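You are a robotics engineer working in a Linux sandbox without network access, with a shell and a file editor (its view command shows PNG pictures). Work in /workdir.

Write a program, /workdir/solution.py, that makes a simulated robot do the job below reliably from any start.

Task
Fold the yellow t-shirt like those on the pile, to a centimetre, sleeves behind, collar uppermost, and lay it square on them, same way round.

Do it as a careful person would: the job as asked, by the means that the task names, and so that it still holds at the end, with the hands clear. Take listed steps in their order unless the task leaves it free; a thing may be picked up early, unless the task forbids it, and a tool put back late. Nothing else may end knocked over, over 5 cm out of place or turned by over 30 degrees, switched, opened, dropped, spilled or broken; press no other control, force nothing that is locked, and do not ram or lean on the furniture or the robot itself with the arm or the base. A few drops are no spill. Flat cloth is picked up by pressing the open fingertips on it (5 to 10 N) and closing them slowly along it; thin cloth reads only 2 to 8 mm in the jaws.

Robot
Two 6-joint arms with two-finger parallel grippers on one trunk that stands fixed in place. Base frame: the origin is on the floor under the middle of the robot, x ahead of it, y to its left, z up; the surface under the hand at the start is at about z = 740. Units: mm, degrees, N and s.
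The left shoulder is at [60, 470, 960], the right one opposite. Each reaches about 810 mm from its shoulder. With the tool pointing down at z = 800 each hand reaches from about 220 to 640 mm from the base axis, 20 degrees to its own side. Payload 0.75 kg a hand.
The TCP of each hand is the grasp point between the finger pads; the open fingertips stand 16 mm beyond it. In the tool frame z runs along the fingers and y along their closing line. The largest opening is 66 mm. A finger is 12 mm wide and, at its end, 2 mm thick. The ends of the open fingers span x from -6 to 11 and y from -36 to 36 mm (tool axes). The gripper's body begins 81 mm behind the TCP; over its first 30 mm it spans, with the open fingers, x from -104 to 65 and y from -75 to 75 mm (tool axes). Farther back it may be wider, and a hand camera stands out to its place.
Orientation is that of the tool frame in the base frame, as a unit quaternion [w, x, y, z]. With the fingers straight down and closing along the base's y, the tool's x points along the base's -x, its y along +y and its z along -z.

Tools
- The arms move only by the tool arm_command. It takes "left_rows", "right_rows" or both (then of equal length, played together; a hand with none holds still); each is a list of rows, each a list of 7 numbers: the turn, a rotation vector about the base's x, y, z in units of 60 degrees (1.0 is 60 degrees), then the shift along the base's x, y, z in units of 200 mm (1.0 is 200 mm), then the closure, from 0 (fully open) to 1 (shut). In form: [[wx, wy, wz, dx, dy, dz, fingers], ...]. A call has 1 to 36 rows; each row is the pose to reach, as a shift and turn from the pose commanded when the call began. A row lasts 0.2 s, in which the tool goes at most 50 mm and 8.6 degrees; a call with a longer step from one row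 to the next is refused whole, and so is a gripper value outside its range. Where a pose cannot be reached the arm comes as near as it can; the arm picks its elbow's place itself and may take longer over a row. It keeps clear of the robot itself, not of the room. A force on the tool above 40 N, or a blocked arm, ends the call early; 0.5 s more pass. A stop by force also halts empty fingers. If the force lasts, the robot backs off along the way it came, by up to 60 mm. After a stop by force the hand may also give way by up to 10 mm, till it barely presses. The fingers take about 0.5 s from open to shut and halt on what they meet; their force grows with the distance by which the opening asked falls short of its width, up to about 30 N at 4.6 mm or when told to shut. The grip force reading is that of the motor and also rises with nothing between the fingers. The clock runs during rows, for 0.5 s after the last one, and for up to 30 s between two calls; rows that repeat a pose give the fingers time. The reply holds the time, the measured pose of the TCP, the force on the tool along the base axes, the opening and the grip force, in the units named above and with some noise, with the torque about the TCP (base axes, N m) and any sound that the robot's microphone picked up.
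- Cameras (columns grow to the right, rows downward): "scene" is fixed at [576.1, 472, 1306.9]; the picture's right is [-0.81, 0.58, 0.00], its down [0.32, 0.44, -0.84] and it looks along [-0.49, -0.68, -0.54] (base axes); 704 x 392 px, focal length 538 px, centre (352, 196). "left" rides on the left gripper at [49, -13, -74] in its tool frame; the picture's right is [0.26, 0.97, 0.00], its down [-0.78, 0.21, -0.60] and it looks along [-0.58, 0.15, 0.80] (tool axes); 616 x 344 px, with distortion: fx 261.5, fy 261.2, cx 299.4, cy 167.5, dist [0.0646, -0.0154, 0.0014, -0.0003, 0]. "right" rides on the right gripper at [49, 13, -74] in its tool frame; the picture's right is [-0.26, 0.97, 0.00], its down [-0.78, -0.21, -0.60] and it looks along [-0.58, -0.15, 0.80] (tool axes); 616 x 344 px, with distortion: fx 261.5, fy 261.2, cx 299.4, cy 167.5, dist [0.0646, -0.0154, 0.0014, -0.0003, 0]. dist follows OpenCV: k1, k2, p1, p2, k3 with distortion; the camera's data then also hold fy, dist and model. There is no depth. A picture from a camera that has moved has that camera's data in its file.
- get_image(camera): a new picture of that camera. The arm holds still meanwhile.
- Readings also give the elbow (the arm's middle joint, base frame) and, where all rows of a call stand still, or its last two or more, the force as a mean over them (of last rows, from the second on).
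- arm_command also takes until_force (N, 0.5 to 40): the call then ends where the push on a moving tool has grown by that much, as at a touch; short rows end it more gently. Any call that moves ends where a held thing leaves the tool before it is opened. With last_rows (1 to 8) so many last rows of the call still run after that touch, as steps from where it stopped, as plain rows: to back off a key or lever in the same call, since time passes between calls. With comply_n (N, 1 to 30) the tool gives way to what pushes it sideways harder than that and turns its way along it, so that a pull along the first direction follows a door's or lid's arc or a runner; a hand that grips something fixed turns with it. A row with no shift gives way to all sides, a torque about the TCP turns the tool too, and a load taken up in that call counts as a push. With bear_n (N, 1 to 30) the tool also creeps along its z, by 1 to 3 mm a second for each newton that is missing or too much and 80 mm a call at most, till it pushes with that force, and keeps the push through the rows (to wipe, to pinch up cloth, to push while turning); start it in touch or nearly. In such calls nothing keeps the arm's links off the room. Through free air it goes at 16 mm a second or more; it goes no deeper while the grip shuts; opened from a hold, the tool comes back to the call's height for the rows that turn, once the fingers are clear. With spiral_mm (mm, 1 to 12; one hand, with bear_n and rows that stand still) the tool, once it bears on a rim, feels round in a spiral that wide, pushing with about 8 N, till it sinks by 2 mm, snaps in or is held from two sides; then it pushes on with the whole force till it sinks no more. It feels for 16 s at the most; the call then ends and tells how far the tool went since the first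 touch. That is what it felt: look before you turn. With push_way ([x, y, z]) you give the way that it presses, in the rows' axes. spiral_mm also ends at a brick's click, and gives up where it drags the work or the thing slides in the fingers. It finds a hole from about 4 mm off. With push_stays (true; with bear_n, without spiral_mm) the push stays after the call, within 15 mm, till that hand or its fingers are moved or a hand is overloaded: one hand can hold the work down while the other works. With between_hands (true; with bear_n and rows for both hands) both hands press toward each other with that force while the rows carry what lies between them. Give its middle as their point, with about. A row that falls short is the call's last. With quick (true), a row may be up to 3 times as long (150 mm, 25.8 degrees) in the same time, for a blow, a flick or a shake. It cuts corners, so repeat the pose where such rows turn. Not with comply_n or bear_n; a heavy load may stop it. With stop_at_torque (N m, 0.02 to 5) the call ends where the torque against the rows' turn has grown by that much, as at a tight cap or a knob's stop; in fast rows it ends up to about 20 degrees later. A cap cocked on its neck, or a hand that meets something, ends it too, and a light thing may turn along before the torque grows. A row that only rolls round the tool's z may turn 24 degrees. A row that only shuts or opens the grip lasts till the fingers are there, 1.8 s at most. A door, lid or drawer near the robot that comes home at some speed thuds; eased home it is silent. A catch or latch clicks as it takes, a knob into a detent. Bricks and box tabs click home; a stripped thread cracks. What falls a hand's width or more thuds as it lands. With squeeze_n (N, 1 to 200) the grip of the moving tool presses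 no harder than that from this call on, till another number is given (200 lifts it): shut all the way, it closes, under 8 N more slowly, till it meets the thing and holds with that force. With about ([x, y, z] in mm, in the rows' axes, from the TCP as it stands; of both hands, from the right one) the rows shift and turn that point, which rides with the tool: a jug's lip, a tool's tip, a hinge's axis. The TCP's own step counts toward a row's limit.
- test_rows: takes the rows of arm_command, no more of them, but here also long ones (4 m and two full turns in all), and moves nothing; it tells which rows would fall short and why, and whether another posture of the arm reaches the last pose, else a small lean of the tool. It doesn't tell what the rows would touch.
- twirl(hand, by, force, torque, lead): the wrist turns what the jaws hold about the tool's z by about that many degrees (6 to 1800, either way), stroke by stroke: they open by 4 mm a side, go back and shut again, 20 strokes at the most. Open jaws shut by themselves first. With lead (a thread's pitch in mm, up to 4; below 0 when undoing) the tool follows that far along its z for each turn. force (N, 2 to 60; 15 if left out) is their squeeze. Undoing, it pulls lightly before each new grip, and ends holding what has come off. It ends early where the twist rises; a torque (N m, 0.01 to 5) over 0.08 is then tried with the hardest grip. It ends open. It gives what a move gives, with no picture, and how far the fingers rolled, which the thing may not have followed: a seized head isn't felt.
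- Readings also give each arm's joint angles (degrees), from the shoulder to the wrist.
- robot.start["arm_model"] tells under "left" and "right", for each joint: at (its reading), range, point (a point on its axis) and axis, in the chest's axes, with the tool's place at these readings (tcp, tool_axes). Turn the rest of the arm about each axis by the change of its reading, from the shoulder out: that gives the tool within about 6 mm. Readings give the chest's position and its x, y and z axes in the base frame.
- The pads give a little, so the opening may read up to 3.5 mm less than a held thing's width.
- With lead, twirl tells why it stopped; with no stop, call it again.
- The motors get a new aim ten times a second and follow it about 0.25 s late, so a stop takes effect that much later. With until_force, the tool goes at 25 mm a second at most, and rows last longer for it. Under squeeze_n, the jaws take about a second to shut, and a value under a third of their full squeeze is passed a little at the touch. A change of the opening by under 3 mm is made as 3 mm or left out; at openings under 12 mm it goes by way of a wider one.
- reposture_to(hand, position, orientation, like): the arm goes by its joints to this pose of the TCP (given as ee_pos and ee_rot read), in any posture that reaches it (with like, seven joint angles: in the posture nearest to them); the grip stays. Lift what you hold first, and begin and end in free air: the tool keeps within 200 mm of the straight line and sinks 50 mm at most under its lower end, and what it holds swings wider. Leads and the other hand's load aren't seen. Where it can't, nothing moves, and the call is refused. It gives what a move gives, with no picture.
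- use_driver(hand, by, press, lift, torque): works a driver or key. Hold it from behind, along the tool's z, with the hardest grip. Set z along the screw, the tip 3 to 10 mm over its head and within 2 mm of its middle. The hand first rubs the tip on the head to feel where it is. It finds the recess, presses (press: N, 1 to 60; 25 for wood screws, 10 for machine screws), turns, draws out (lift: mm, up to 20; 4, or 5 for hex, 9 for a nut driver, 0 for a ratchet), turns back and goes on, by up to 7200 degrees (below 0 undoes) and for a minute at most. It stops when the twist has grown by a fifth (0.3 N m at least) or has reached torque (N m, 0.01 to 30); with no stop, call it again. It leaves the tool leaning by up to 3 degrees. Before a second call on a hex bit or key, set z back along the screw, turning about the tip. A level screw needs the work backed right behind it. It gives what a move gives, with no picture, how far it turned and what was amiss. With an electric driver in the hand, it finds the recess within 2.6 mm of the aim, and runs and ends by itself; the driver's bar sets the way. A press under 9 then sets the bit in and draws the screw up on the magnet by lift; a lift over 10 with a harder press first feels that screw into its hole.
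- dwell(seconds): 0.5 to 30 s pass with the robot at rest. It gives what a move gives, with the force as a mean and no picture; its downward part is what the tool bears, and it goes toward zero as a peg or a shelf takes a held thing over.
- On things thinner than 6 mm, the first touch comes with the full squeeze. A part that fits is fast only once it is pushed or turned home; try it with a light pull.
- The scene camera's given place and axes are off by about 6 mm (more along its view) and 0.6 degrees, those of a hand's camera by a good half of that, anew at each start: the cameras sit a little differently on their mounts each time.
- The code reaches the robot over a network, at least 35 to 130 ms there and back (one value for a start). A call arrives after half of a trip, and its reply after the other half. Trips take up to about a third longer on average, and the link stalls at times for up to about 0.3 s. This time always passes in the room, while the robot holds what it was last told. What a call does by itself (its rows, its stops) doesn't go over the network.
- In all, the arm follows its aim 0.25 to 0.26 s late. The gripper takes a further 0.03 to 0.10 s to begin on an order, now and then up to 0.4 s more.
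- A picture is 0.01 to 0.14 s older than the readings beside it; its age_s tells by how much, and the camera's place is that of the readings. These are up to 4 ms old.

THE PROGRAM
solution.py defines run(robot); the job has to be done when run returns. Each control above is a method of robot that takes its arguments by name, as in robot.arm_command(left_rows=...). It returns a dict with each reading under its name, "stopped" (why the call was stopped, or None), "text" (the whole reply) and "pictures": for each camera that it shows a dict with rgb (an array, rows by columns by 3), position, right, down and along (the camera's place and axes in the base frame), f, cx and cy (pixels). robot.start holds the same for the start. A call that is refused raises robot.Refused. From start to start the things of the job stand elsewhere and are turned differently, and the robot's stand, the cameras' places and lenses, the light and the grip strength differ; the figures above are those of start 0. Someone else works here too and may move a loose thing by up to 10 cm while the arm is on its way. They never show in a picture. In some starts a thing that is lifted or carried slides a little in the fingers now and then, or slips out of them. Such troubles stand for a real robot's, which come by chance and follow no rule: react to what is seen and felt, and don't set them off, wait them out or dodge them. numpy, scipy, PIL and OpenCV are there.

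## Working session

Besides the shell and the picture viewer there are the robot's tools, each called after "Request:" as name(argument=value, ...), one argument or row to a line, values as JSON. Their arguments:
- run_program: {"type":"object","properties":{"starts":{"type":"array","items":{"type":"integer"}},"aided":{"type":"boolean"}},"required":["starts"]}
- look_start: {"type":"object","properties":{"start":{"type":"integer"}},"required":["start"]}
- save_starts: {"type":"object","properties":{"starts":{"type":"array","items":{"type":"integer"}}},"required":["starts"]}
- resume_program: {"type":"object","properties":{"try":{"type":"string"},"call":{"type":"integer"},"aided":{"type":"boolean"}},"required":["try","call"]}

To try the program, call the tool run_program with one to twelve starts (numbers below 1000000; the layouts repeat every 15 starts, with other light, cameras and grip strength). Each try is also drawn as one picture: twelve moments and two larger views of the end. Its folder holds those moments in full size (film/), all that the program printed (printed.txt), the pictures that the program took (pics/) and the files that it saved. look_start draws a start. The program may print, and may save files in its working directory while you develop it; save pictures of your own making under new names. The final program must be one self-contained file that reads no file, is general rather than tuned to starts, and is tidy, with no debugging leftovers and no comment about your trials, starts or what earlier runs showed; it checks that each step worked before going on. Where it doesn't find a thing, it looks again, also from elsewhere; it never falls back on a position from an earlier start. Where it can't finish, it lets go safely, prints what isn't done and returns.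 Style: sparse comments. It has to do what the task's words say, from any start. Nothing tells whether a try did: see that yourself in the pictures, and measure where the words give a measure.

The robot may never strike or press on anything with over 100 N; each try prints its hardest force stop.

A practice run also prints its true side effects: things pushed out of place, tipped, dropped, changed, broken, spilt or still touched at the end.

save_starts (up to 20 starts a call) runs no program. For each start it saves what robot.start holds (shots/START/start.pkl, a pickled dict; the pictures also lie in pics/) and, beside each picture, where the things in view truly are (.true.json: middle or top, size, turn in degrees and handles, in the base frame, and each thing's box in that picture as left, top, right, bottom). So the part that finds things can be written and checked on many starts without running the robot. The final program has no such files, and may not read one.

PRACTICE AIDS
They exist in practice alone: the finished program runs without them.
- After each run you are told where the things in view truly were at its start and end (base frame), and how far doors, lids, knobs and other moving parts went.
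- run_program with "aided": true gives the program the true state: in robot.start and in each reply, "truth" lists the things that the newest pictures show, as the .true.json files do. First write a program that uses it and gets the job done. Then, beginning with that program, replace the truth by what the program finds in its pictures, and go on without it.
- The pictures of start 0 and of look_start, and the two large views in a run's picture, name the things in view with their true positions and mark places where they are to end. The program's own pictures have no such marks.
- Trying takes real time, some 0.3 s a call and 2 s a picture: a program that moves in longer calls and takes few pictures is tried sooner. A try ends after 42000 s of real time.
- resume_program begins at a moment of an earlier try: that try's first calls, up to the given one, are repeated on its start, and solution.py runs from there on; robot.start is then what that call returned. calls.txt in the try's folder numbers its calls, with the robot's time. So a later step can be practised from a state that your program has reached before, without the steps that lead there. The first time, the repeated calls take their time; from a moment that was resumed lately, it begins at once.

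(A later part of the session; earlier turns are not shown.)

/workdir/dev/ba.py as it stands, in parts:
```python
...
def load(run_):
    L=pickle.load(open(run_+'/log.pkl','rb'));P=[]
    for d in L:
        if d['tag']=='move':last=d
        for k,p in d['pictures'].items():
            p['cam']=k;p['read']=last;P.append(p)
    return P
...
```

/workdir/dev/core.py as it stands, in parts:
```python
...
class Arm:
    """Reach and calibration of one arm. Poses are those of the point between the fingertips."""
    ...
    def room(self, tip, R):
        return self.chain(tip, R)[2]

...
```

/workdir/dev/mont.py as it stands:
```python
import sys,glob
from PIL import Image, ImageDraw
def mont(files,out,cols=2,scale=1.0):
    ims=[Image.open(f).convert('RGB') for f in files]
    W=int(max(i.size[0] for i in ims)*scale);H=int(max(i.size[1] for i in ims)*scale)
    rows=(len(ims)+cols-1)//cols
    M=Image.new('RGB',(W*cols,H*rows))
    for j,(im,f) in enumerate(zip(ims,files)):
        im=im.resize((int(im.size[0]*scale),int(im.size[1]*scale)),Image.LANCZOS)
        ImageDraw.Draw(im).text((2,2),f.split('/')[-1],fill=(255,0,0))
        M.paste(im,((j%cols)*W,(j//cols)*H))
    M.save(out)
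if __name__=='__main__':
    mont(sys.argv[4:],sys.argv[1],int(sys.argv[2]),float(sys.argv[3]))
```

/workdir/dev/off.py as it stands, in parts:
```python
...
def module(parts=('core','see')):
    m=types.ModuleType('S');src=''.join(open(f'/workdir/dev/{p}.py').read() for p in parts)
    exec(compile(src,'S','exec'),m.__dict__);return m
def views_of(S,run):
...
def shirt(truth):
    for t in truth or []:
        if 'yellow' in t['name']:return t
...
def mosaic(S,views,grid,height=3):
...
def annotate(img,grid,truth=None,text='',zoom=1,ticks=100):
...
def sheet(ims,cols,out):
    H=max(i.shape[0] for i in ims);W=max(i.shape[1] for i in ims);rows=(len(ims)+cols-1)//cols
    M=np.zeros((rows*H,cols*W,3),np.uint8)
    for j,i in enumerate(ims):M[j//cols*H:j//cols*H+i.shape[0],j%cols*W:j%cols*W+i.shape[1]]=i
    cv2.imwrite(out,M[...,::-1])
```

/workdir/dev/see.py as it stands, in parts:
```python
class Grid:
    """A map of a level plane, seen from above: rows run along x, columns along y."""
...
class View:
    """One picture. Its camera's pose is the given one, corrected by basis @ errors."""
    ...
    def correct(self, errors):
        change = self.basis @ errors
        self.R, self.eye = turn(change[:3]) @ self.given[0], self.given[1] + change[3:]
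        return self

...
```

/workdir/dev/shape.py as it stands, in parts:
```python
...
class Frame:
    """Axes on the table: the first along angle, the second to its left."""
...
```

Request:
resume_program(
  try="006_start0",
  call=53,
  aided=true,
)

```text
start 0: the program ran to its end; ended at 96 s after 34 calls; force stops 0; side effects: none; picture: runs/007_start0/film.png
truly, at the start (base frame, mm): small yellow t-shirt middle [336.0, 7.0, 763.0], its own corners (two of the hem, then the upper outer ends) [[245.0, 19.0, 742.0], [291.0, -60.0, 755.0], [357.0, -94.0, 751.0], [338.0, 115.0, 741.0]], the middle of its top edge [425.0, -61.0, 754.0], 24% lying open; folded small t-shirt middle [333.0, -369.0, 791.0], turned -93.0 degrees; folded small t-shirt middle [335.0, -364.0, 770.0], turned -92.0 degrees; folded small t-shirt middle [328.0, -370.0, 750.0], turned -94.0 degrees
truly, at the end (base frame, mm): small yellow t-shirt middle [426.0, 96.0, 748.0], its own corners (two of the hem, then the upper outer ends) [[624.0, 131.0, 750.0], [590.0, -51.0, 745.0], [343.0, 59.0, 752.0], [344.0, 168.0, 760.0]], the middle of its top edge [251.0, 94.0, 742.0], 59% lying open; folded small t-shirt middle [333.0, -369.0, 791.0], turned -93.0 degrees; folded small t-shirt middle [335.0, -364.0, 770.0], turned -92.0 degrees; folded small t-shirt middle [328.0, -370.0, 750.0], turned -94.0 degrees
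{'hem': 0, 'sl': 0, 'grab': 20, 'brush': 1, 'u': 105}
real time 363
```

Request:
resume_program(
  try="006_start5",
  call=53,
  aided=true,
)

```text
start 5: the program ran to its end; ended at 97 s after 34 calls; force stops 0; side effects: none; picture: runs/008_start5/film.png
truly, at the start (base frame, mm): small yellow t-shirt middle [381.0, -4.0, 763.0], its own corners (two of the hem, then the upper outer ends) [[290.0, -11.0, 742.0], [351.0, -79.0, 755.0], [423.0, -99.0, 751.0], [361.0, 101.0, 741.0]], the middle of its top edge [482.0, -53.0, 754.0], 24% lying open; folded small t-shirt middle [326.0, -330.0, 791.0], turned -77.0 degrees; folded small t-shirt middle [325.0, -321.0, 770.0], turned -76.0 degrees; folded small t-shirt middle [321.0, -329.0, 750.0], turned -79.0 degrees
truly, at the end (base frame, mm): small yellow t-shirt middle [432.0, 78.0, 747.0], its own corners (two of the hem, then the upper outer ends) [[630.0, 166.0, 748.0], [605.0, -47.0, 742.0], [361.0, 29.0, 762.0], [359.0, 122.0, 761.0]], the middle of its top edge [255.0, 64.0, 742.0], 62% lying open; folded small t-shirt middle [326.0, -330.0, 791.0], turned -77.0 degrees; folded small t-shirt middle [325.0, -321.0, 770.0], turned -76.0 degrees; folded small t-shirt middle [321.0, -329.0, 750.0], turned -79.0 degrees
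{'hem': 45, 'sl': 0, 'grab': 22, 'brush': 1, 'u': 90}
real time 277
```

```bash
ls /workdir/runs
```

```text
002_start1
003_start0
004_start5
005_start0
005_start11
005_start5
005_start8
006_start0
006_start1
006_start10
006_start11
006_start14
006_start3
006_start4
006_start5
007_start0
008_start5
```

```bash
cd /workdir; cat > tmp/show.py <<'E'
import sys;sys.path.insert(0,'/workdir/dev')
from off import *
S=module(('core','see','shape'))
def groups(V):
    G=[];prev=None
    for v in V:
        if v.camera=='scene' or v.eye[2]<1080:continue
        if prev is None or v.n-prev>3:G.append([])
        G[-1].append(v);prev=v.n
    return G
if __name__=='__main__':
    ims=[];cols=int(sys.argv[1]);res=float(sys.argv[2]);g=S.Grid((190,-170),(680,350),res)
    for spec in sys.argv[3:]:
        run,*sel=spec.split(':')
        L,V,arms=views_of(S,run);e=pickle.load(open(f'/workdir/runs/{run}/cal.pkl','rb'))
        for v in V:v.correct(e)
        G=groups(V)
        for i in (map(int,sel[0].split(',')) if sel else range(len(G))):
            W=G[i];ims.append(annotate(mosaic(S,W,g,8),g,W[-1].truth,f'{run} n={W[0].n}')[0])
    sheet(ims,cols,'/workdir/tmp/a.png')
E
python tmp/show.py 3 1 007_start0 008_start5; cut -c1-170 runs/007_start0/notes.txt; ls runs/007_start0/pics | grep scene.png
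```

```text
[3] t=57.9 r=7 rows=10 | l [ 424  316 1089] e[-5 -1 -1] F[ 6 -5  3] o65.9 | r [ 422 -167 1078] e[-2 -1  0] F[4 4 2] o64.4
left sleeve 105 152.5 33.5
right hem 365.5 120.5 65.5
[6] t=62.6 r=10 rows=13 | l [338 272 839] e[-4  6 10] F[1 0 3] o33.1 | r [604 -53 823] e[-7 -5  1] F[-5 -6  3] o34.6
[7] t=63.7 r=3 rows=2 | l [337 273 793] e[-4  7  9] F[ 2 -1  3] o33.1 | r [604 -56 782] e[-7 -7  5] F[-3 -4  3] o34.6
[8] t=65.4 r=15 rows=5 | l [336 267 742] e[-7  7  9] F[-2  2  8] o32.9 | r [616 -49 746] e[-3 -2 16] F[-11 -10  15] o35.0
[9] t=67.0 r=29 rows=7 | l [338 258 742] e[ -6  15 -16] F[-4  5  7] o11.4 | r [619 -45 748] e[ -1 -16  -8] F[-4 -4 13] o11.2
   !! right hand out of reach, approached as far as the arm can: row 2 (row 2: joint 2 at its end (1 is at the shoulder); short by 7.0 mm and 1.0 degrees)
[11] t=69.0 r=43 rows=7 | l [340 175 800] e[-2 44 33] F[-5  5  1] o3.2 | r [609 -15 759] e[ -7 -36  -1] F[-6 -7  4] o4.0
   !! right hand out of reach, approached as far as the arm can: row 5 (row 5: joint 2 at its end (1 is at the shoulder); short by 13.0 mm and 2.0 degrees)
[13] t=70.2 r=21 rows=12 | l [340 161 785] e[ -3  76 -53] F[-4  4  2] o3.2 | r [609 -15 761] e[ -3 -84 -69] F[-4 -6  5] o4.0
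   !! right hand out of reach, approached as far as the arm can: row 1 (row 1: joint 2 at its end (1 is at the shoulder); short by 12.0 mm and 3.0 degrees)
[15] t=71.8 r=22 rows=4 | l [344 277 862] e[ 2 -4 -3] F[ 5 -3 -2] o26.2 | r [ 610 -135  833] e[  0  -1 -12] F[ 6  6 -5] o26.0
[16] t=75.9 r=9 rows=16 | l [ 432  308 1085] e[ 3 -9 -4] F[-3  1 -2] o65.9 | r [ 424 -157 1082] e[0 9 4] F[-9 -8 -7] o65.7
   truth {'top_z': 776, 'own_corners': [[630, 190, 757], [616, -48, 743], [342, -36, 741], [342, 173, 760]], 'lies_open': 0.78, 'neck': [250, 98, 742]}
left hem 365.5 120.0 66.0
right sleeve 105 146.0 40.0
[19] t=79.2 r=6 rows=12 | l [599 230 821] e[-3 -4 -7] F[-11   5   1] o34.0 | r [345 -68 837] e[1 5 8] F[0 0 3] o34.0
[20] t=80.3 r=2 rows=2 | l [601 229 779] e[-1 -5 -4] F[-2  1  2] o34.0 | r [346 -69 793] e[1 4 9] F[1 2 3] o34.0
[21] t=81.7 r=15 rows=4 | l [601 231 740] e[ 0 -8  8] F[-17   6  18] o34.6 | r [346 -71 742] e[2 5 9] F[0 0 3] o33.8
[22] t=83.9 r=42 rows=7 | l [598 216 740] e[ -4  -6 -18] F[ 8 -3 -3] o0.0 | r [341 -63 750] e[-3 -4 -9] F[ 2  1 -4] o3.6
[24] t=85.7 r=33 rows=5 | l [603 159 759] e[ 1 -5 -4] F[1 0 3] o0.0 | r [344  49 768] e[-1  1  2] F[ -6 -14   1] o3.6
[26] t=88.4 r=51 rows=7 | l [603 117 814] e[  1  -4 -24] F[13 -9 -3] o25.8 | r [344  92 816] e[ -3  -2 -19] F[ 0  0 -4] o26.8
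[28] t=90.0 r=7 rows=4 | l [608 230 897] e[  4  -8 -21] F[14 -8  0] o25.8 | r [340 -21 909] e[-3  4 -8] F[ 6 12  0] o26.8
[29] t=93.1 r=8 rows=12 | l [ 437  304 1081] e[  8 -12  -8] F[ 8 -6  4] o65.5 | r [ 427 -157 1070] e[ 3  9 -7] F[ 0  1 -4] o65.5
[32] t=96.1 r=6 rows=10 | l [ 292  131 1083] e[ 5 -7 -4] F[-8  7 -5] o65.5 | r [ 298 -148 1080] e[4 8 0] F[8 9 5] o65.5
   truth {'top_z': 779, 'own_corners': [[624, 131, 750], [590, -51, 745], [343, 59, 752], [344, 168, 760]], 'lies_open': 0.59, 'neck': [251, 94, 742]}
074_scene.png
076_scene.png
078_scene.png
089_scene.png
091_scene.png
093_scene.png
```

View /workdir/tmp/a.png

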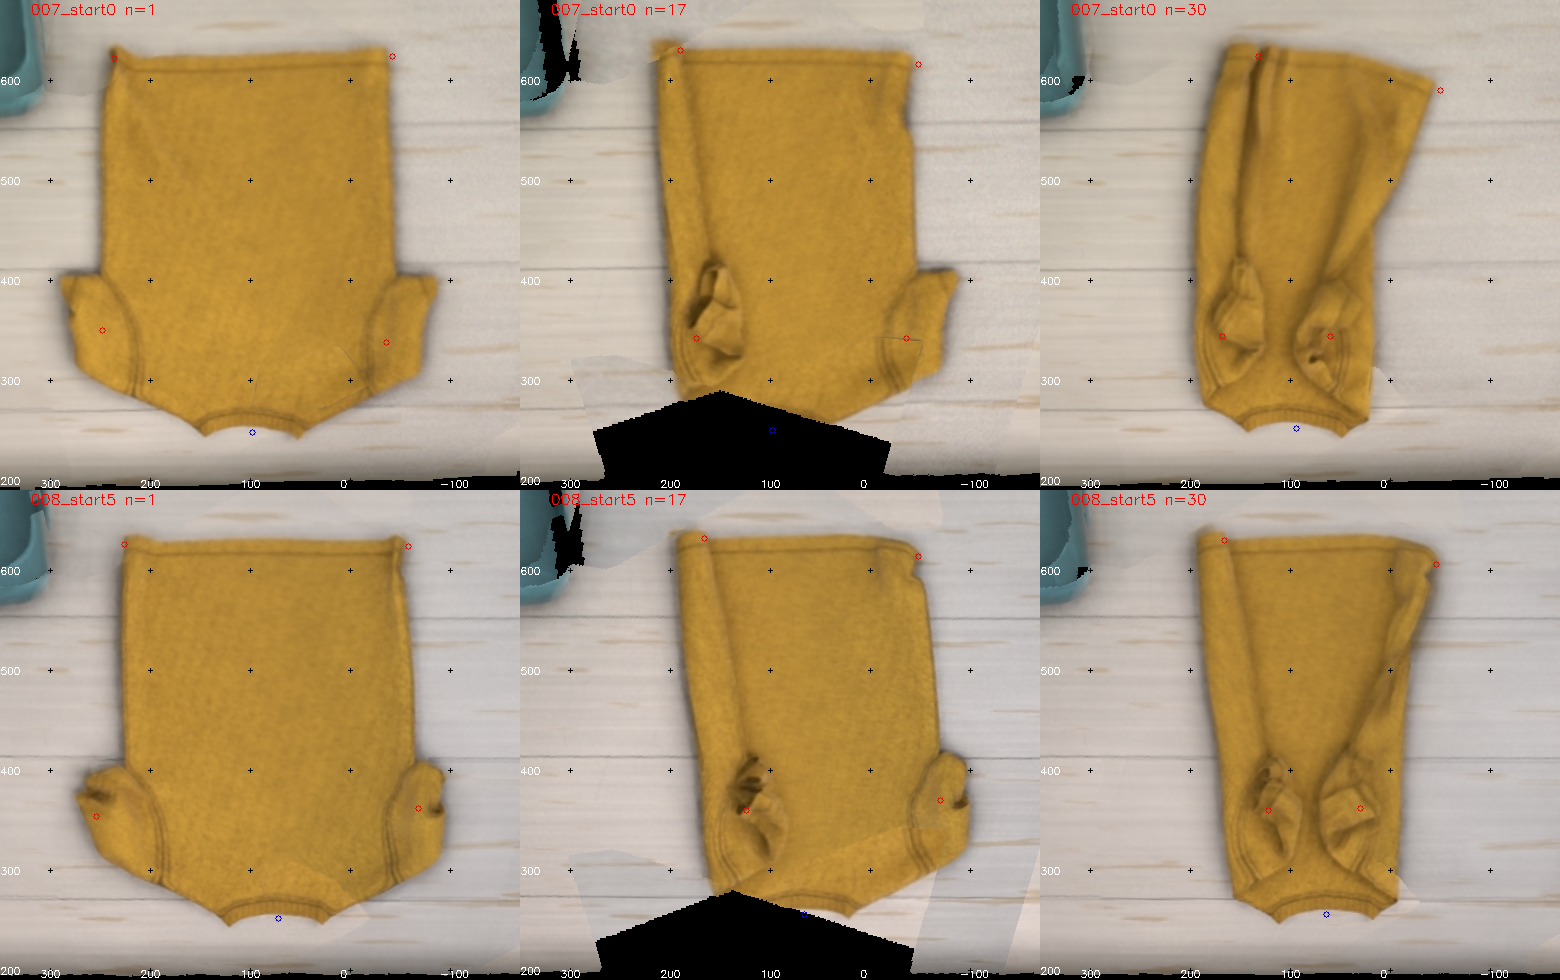

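```bash
cd /workdir; sed -n 2,14p runs/008_start5/notes.txt | cut -c1-170; python - <<'E'
import sys;sys.path.insert(0,'/workdir/dev')
from off import *
np.set_printoptions(precision=1,suppress=True,linewidth=200)
S=module()
L=pickle.load(open('runs/007_start0/log.pkl','rb'))
print(L[0]['arm_model']['right']['range'], L[0]['arm_model']['right']['at'])
A=S.Arm('right',L[0]);print(A.shoulder,A.upper,A.fore,A.length)
for d in L[3:16]:
    if 'right_ee_pos' not in d:continue
    R=S.Rotation.from_quat(np.roll(d['right_ee_rot'],-1)).as_matrix();tip=np.array(d['right_ee_pos'])+16*R[:,2]
    w=tip-A.length*R[:,2]-A.shoulder;span=np.linalg.norm(w);bend=np.degrees(np.arccos((A.upper**2+span**2-A.fore**2)/(2*A.upper*span)))
    print(d['n'],tip,R[:,2]*100,d['right_joint angles'],'drop',np.degrees(np.arccos(w[2]/span))-bend,'span',span,A.room(tip,R))
E
```

```text
left sleeve 90 152.0 34.0
right hem 363.0 116.0 70.0
[6] t=63.8 r=8 rows=12 | l [323 251 841] e[-4  1  9] F[ 2 -1  2] o33.6 | r [610 -40 831] e[-9 -4 -1] F[-8 -7  2] o34.4
[7] t=64.8 r=2 rows=2 | l [322 252 796] e[-6  2 10] F[ 1 -2  3] o33.6 | r [613 -39 791] e[-6 -3  4] F[-1  0  4] o34.4
[8] t=66.3 r=10 rows=4 | l [326 252 743] e[-7  3  8] F[-2  1  3] o33.6 | r [618 -34 747] e[-5 -1 11] F[-9 -6 10] o34.4
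[9] t=68.3 r=30 rows=7 | l [324 239 760] e[-10   8  -1] F[ 0  1 -5] o2.4 | r [605 -28 747] e[ -6  -6 -14] F[10  7 -5] o3.6
[11] t=70.1 r=30 rows=5 | l [326 125 775] e[-7  8  4] F[-3  5  2] o2.4 | r [597  17 765] e[-6 -6 -2] F[-9 -6  4] o3.6
[13] t=71.7 r=19 rows=10 | l [332 109 765] e[ -8  44 -78] F[-4  5  1] o12.8 | r [604  29 765] e[ -3 -43 -78] F[0 0 3] o12.8
   !! right hand out of reach, approached as far as the arm can: row 3 (row 3: the arm can't take that pose from this posture; short by 5.0 mm and 7.0 degrees)
[15] t=74.1 r=28 rows=4 | l [331 224 840] e[ 0 -5 -4] F[ 4 -4 -3] o26.8 | r [601 -94 822] e[ -3  -3 -20] F[ 7  4 -6] o26.8
[16] t=77.2 r=10 rows=12 | l [ 426  317 1091] e[ 2 -7 -3] F[-8  4 -6] o65.6 | r [ 431 -154 1069] e[  2   5 -13] F[ 1  0 -3] o65.6
   truth {'top_z': 776, 'own_corners': [[631, 166, 748], [613, -49, 742], [369, -71, 741], [359, 123, 761]], 'lies_open': 0.77, 'neck': [255, 65, 742]}
left hem 369.0 122.5 63.5
[[-175.0, 175.0], [-104.0, 70.0], [0.0, 0.0], [2.0, 178.0], [-175.0, 175.0], [-105.0, 126.0], [-175.0, 175.0]] [59.9, 9.5, 0.0, 75.31, -0.01, 96.1, 59.6]
[  60.  -470.   960.2] 305.91075495967783 299.90833599618395 215.7238844004392
3 [ 422.2 -166.8 1077.7] [ -0.1  -9.8 -99.5] [41.9, 31.0, 0.0, 38.3, -4.6, 114.4, -51.0] drop 42.21194990983049 span 588.8680060763896 10.951084879472205
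6 [604.2 -53.3 823.2] [ 75.1  -3.1 -66. ] [47.9, 58.8, 0.0, 50.5, -51.2, 47.9, 75.1] drop 70.00455231092349 span 570.509577330562 29.309513625299815
7 [604.4 -55.8 782.3] [ 75.4  -3.8 -65.6] [47.9, 62.9, 0.0, 50.6, -54.8, 45.6, 80.5] drop 74.20833414742215 span 570.5635727166293 17.374997557714323
8 [616.2 -48.7 745.7] [ 87.8   3.5 -47.7] [48.4, 68.9, 0.0, 54.1, -83.9, 39.5, 114.2] drop 80.22411146544884 span 564.0162883669402 -0.6723343964068107
9 [619.  -45.  747.5] [ 89.    5.7 -45.3] [48.4, 69.3, 0.0, 54.1, -87.3, 38.9, 119.2] drop 80.60821627090695 span 564.2137333785157 -1.8246488127828826
11 [608.7 -15.2 759.3] [ 88.7   9.  -45.2] [50.6, 70.2, 0.0, 49.5, -82.9, 39.3, 117.0] drop 81.5353914236515 span 572.614670848609 -4.6061742710086975
13 [609.4 -14.9 760.9] [ 89.1   9.2 -44.5] [50.6, 70.2, 0.0, 49.5, -83.7, 39.3, 118.0] drop 81.50579436734361 span 572.4760527514148 -4.517383102085063
15 [ 609.9 -135.3  832.6] [ 89.5   8.7 -43.7] [41.6, 45.2, 0.0, 87.1, -107.3, 33.7, 140.2] drop 56.490686125996135 span 477.76310857629016 70.52794162198654
```

```bash
cd /workdir; cat > tmp/t4.py <<'E'
import sys,json;sys.path.insert(0,'/workdir/dev')
from off import *
S=module(('core','see','shape'));ims=[]
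g=S.Grid((100,-600),(900,640),3.2)
for k in range(15):
    st=pickle.load(open(f'/workdir/shots/{k}/start.pkl','rb'))
    V=[S.View(c,p) for c,p in st['pictures'].items()]
    im,px=annotate(mosaic(S,V,g,20),g,None,str(k),ticks=200)
    T={}
    for c in('scene','left','right'):
        for t in json.load(open(f'/workdir/shots/{k}/pics/000_{c}.true.json'))['things']:T[t['name']+str(t['centre'])]=t
    for t in T.values():
        if 'yaw' in t and t['centre'][2]>785:
            F=S.Frame(t['centre'][:2],t['yaw']+90);cv2.polylines(im,[np.array([px(p) for p in F([(-100,-90),(-100,90),(100,90),(100,-90)])])],True,(255,0,0));print(k,t['centre'],t['yaw']+90)
    for s in (1,-1):cv2.circle(im,px([60,470*s]),int(700/3.2),(0,255,0))
    ims.append(im)
sheet(ims,4,'/workdir/tmp/a.png')
E
python tmp/t4.py
```

```text
Traceback (most recent call last):
  File "/workdir/tmp/t4.py", line 7, in <module>
    V=[S.View(c,p) for c,p in st['pictures'].items()]
       ~~~~~~^^^^^
  File "S", line 252, in __init__
ValueError: could not broadcast input array from shape (6,6) into shape (6,12)
```

View /workdir/tmp/a.png

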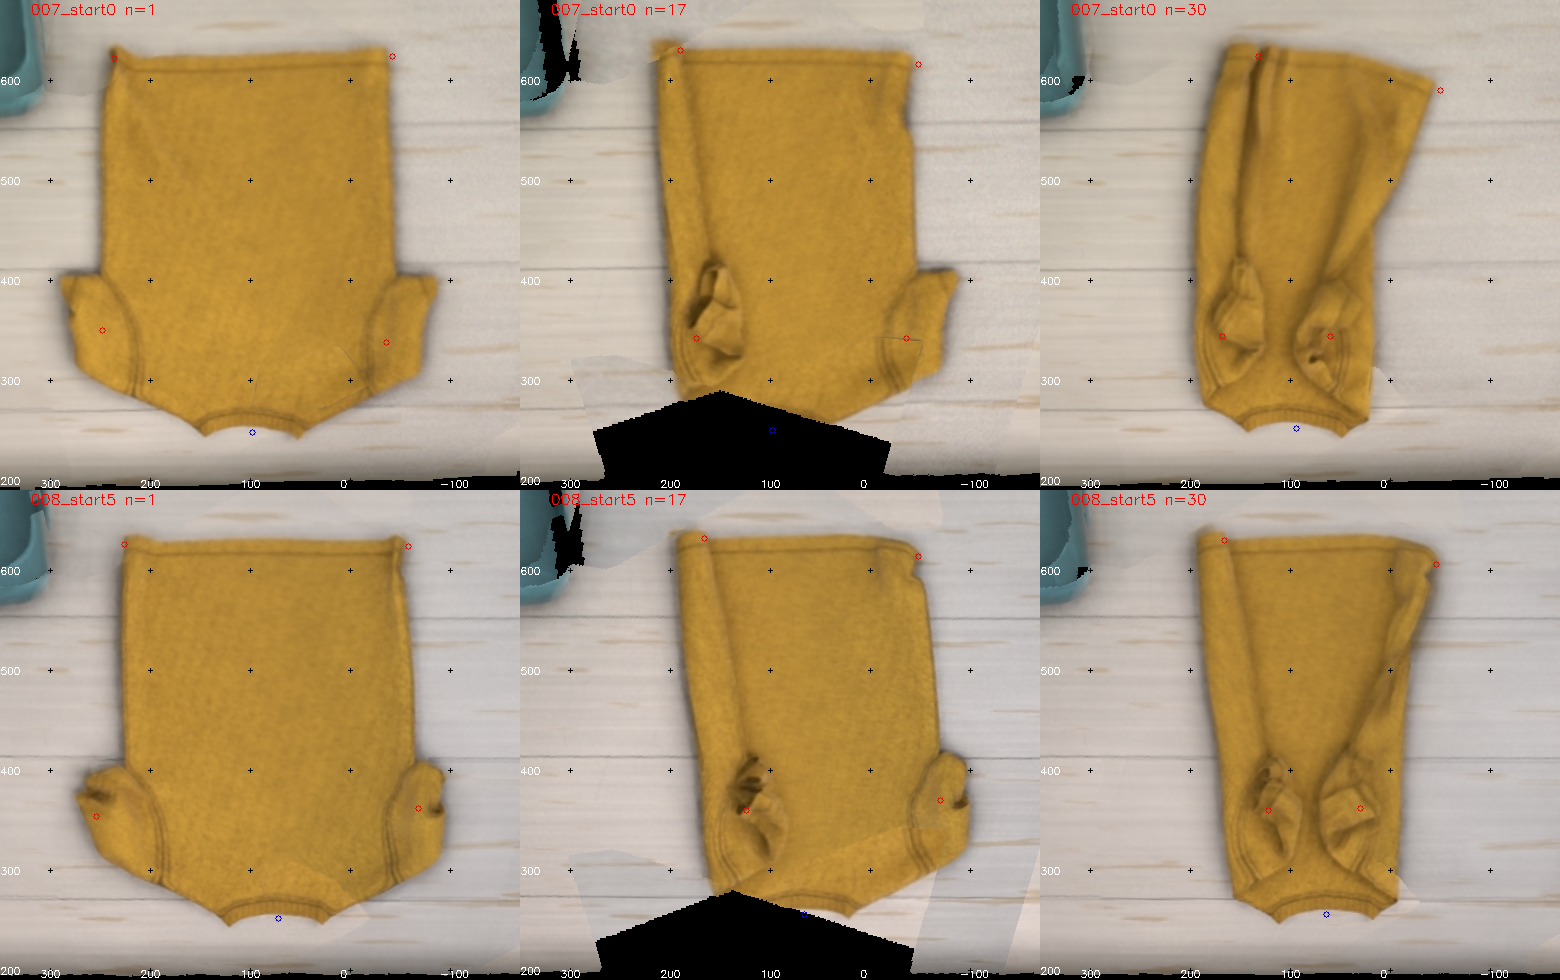

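```bash
cd /workdir; sed -i "s/S.View(c,p) for c,p/S.View('scene',p) for c,p/; s#/workdir/tmp/a.png#/workdir/tmp/lay.png#" tmp/t4.py; python tmp/t4.py
```

```text
0 [333.0, -369.0, 791.0] -3.0
1 [544.0, -160.0, 791.0] 12.0
2 [425.0, -164.0, 791.0] 2.0
3 [420.0, -316.0, 791.0] -16.0
4 [380.0, -417.0, 791.0] 6.0
5 [326.0, -330.0, 791.0] 13.0
6 [506.0, -248.0, 791.0] 28.0
7 [444.0, -279.0, 791.0] 27.0
8 [436.0, -234.0, 791.0] -9.0
9 [341.0, -170.0, 791.0] -16.0
10 [504.0, -377.0, 791.0] 2.0
11 [472.0, -287.0, 791.0] 31.0
12 [366.0, -243.0, 791.0] 3.0
13 [457.0, -324.0, 791.0] -31.0
14 [353.0, -411.0, 791.0] 0.0
```

View /workdir/tmp/lay.png

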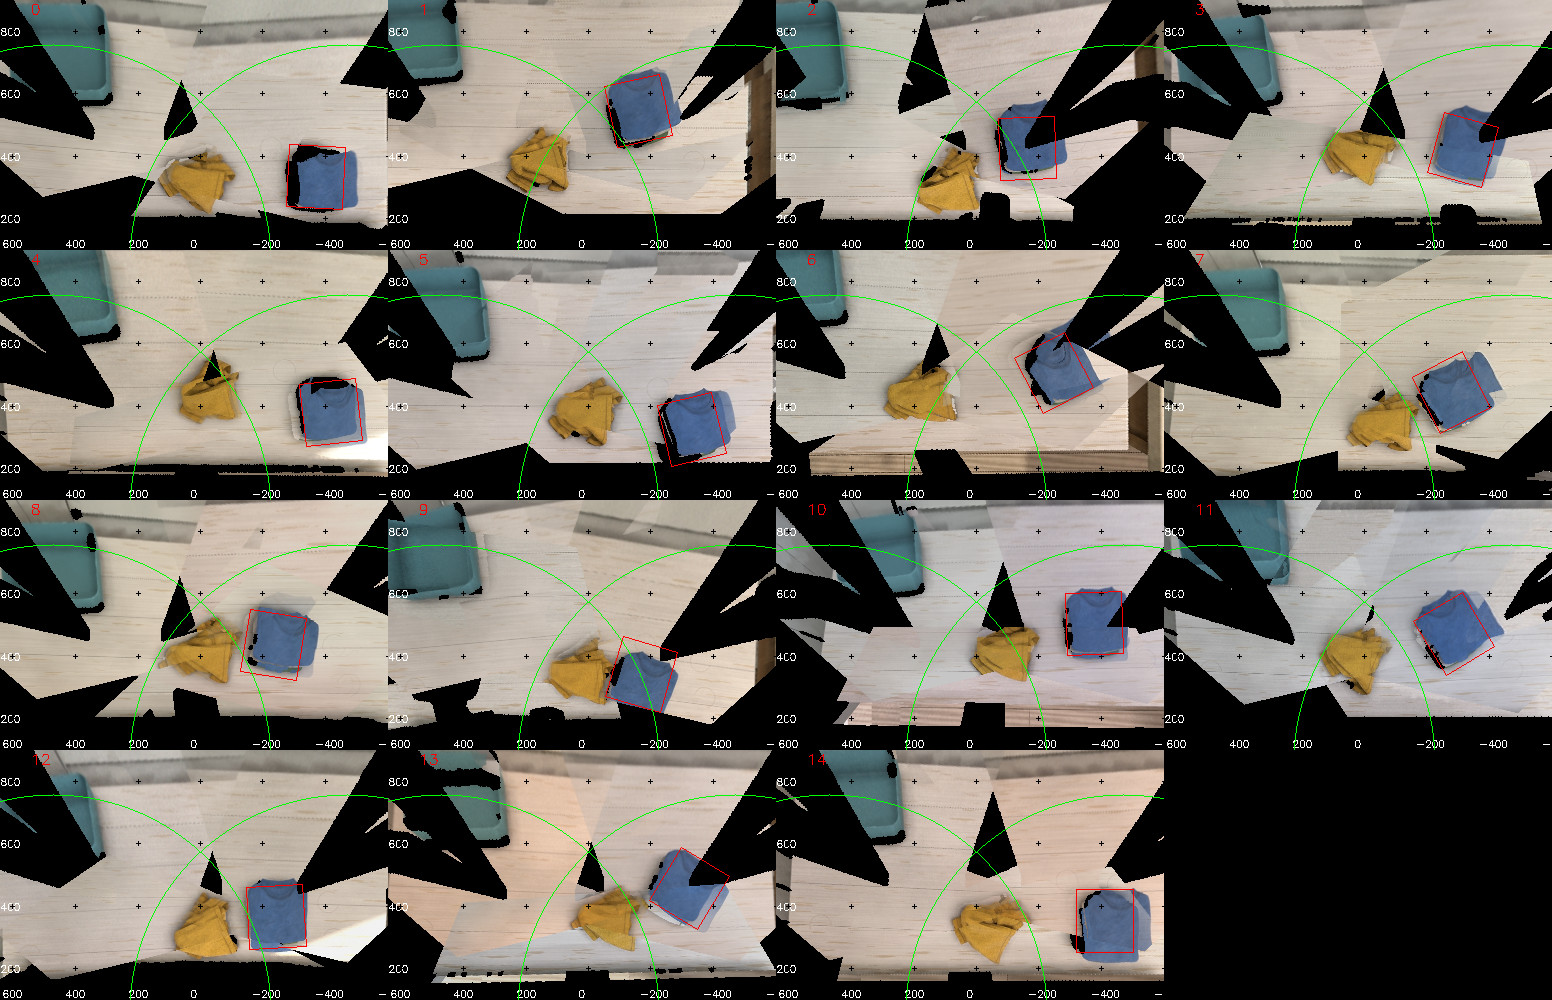

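```bash
cd /workdir; cat > tmp/t5.py <<'E'
import numpy as np
P={0:(333,-369,-3),1:(544,-160,12),2:(425,-164,2),3:(420,-316,-16),4:(380,-417,6),5:(326,-330,13),6:(506,-248,28),7:(444,-279,27),8:(436,-234,-9),9:(341,-170,-16),10:(504,-377,2),11:(472,-287,31),12:(366,-243,3),13:(457,-324,-31),14:(353,-411,0)}
B={0:(565,305),1:(625,430),2:(560,440),3:(550,290),4:(610,250),5:(555,320),6:(645,440),7:(570,270),8:(550,320),9:(575,385),10:(575,190),11:(610,250),12:(550,310),13:(585,270),14:(600,255)}
EDGE={1:225,6:262,10:240,5:215,9:200}
def fr(o,a):
    a=np.radians(a);A=np.array([[np.cos(a),np.sin(a)],[-np.sin(a),np.cos(a)]]);return lambda p:np.array(o)+np.array(p,float)@A,A
half=np.array([(0,47),(40,115),(95,222),(130,205),(165,187),(200,144),(260,144),(320,144),(386,144),(386,70)]);out=np.vstack([half,half*[1,-1]])
for k,(px,py,pa) in P.items():
    best=None;_,A=fr((px,py),pa)
    for x in range(205,300,5):
        for y in range(-80,300,5):
            for a in range(-40,21,2):
                F,_=fr((x,y),a);o=F(out)
                l=np.abs((o-[px,py])@A.T)-[105,95];cl=np.linalg.norm(np.maximum(l,0),axis=1).min()
                bl=np.linalg.norm(np.maximum(np.array(B[k])-o,0),axis=1).min()
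                if cl<12 or bl<10:continue
                if F([(25,90),(25,-90),(95,222),(95,-222)])[:,0].min()<max(EDGE.get(k,200)+10,235):continue
                m=[]
                for s in(1,-1):
                    d=np.linalg.norm(F([(378,132*s),(368,72*s),(35,72*s),(120,-15*s),(190,0)])-[60,470*s],axis=1)
                    m.append(d+[0,0,40,10,0 if s<0 else -999])
                m=np.array(m);c=np.log(np.exp(m/10).sum())*10
                if best is None or c<best[0]:best=(c,x,y,a,m.max(0).round(),round(cl),round(bl))
    print(k,best)
E
python tmp/t5.py
```

```text
0 (np.float64(660.8744989332037), 210, 0, 0, array([627., 653., 479., 565., 580.]), 50, 161)
1 (np.float64(722.4636411549493), 210, 105, 0, array([689., 722., 576., 659., 668.]), 13, 183)
2 (np.float64(711.2522909219538), 240, 175, -16, array([654., 699., 638., 704., 695.]), 14, 171)
3 (np.float64(666.122285954678), 215, 25, -2, array([634., 663., 502., 586., 598.]), 14, 133)
4 (np.float64(660.8744989332037), 210, 0, 0, array([627., 653., 479., 565., 580.]), 107, 107)
5 (np.float64(660.8744989332037), 210, 0, 0, array([627., 653., 479., 565., 580.]), 15, 176)
6 (np.float64(701.4716424481877), 250, 25, 0, array([674., 700., 519., 607., 624.]), 12, 271)
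7 (np.float64(660.8744989332037), 210, 0, 0, array([627., 653., 479., 565., 580.]), 13, 126)
8 (np.float64(674.6665290999858), 230, 105, -12, array([649., 670., 572., 645., 643.]), 12, 133)
9 (np.float64(714.1654826587833), 255, 200, -26, array([672., 667., 661., 713., 691.]), 13, 127)
10 (np.float64(672.8808884635243), 225, 0, 0, array([640., 665., 485., 573., 589.]), 90, 46)
11 (np.float64(660.8744989332037), 210, 0, 0, array([627., 653., 479., 565., 580.]), 18, 107)
12 (np.float64(673.4914535736398), 230, 100, -12, array([651., 666., 567., 641., 639.]), 16, 128)
13 (np.float64(660.8744989332037), 210, 0, 0, array([627., 653., 479., 565., 580.]), 36, 126)
14 (np.float64(660.8744989332037), 210, 0, 0, array([627., 653., 479., 565., 580.]), 94, 111)
```

```bash
cd /workdir; cat > tmp/t6.py <<'E'
import sys;sys.path.insert(0,'/workdir/dev')
from off import *
S=module(('core','see','shape'));cal=pickle.load(open('/workdir/tmp/cal6.pkl','rb'));ims=[]
for k in (3,10):
    L,V,arms=views_of(S,f'006_start{k}')
    for v in V:v.correct(cal[k][0])
    c=np.array(shirt(L[0]['truth'])['centre'][:2]);g=S.Grid(c-[130,150],c+[130,150],0.6)
    for n in (9,10,12):
        W=[v for v in V if v.n==n]
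        ims.append(annotate(mosaic(S,W,g,20),g,W[-1].truth,f'{k} {n}',ticks=50)[0])
sheet(ims,3,'/workdir/tmp/a.png')
E
python tmp/t6.py; python dev/mont.py tmp/b.png 3 0.8 runs/006_start3/pics/0{19,22,25}_right.png runs/006_start10/pics/0{19,22,25}_right.png; grep -A3 "^\[18\]\|^\[21\]" runs/006_start{3,10}/printed.txt | cut -c1-200 | grep "t="
```

```text
runs/006_start3/printed.txt:[18] t=16.2 r=25 rows=5 | l [404  96 745] e[ 1  0 11] F[0 0 9] o39.9 | r [429 -94 740] e[-3 -5  6] F[-9 -8 13] o39.3
runs/006_start3/printed.txt:[21] t=19.6 r=85 rows=12 | l [396 101 754] e[ -6   4 -11] F[ 3 -4 -5] o4.4 | r [427 -94 751] e[ -5  -5 -14] F[ 4  3 -5] o2.1
runs/006_start3/printed.txt-[24] t=23.5 r=86 rows=10 | l [ 540  255 1071] e[0 1 1] F[-11   2  -6] o4.4 | r [ 542 -147 1068] e[ 2 -1 -2] F[-2 -2  0] o0.6
runs/006_start10/printed.txt:[18] t=17.0 r=29 rows=5 | l [386 -15 746] e[ 1  0 12] F[-5  7 12] o39.8 | r [ 462 -192  742] e[-4 -2  8] F[-9 -5 14] o38.5
runs/006_start10/printed.txt:[21] t=19.4 r=77 rows=8 | l [379 -10 750] e[ -6   5 -15] F[ 5 -8 -4] o4.0 | r [ 461 -194  754] e[ -5  -4 -11] F[ 6  4 -4] o2.0
runs/006_start10/printed.txt-[24] t=23.6 r=105 rows=13 | l [ 539  252 1071] e[-1 -2  1] F[-1 -1  0] o3.7 | r [ 540 -148 1071] e[ 0 -2  1] F[-13  -5  -6] o0.7Traceback (most recent call last):
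  File "/workdir/dev/mont.py", line 14, in <module>
    mont(sys.argv[4:],sys.argv[1],int(sys.argv[2]),float(sys.argv[3]))
    ~~~~^^^^^^^^^^^^^^^^^^^^^^^^^^^^^^^^^^^^^^^^^^^^^^^^^^^^^^^^^^^^^^
  File "/workdir/dev/mont.py", line 4, in mont
    ims=[Image.open(f).convert('RGB') for f in files]
         ~~~~~~~~~~^^^
    fp = builtins.open(filename, "rb")
FileNotFoundError: [Errno 2] No such file or directory: 'runs/006_start3/pics/025_right.png'
```

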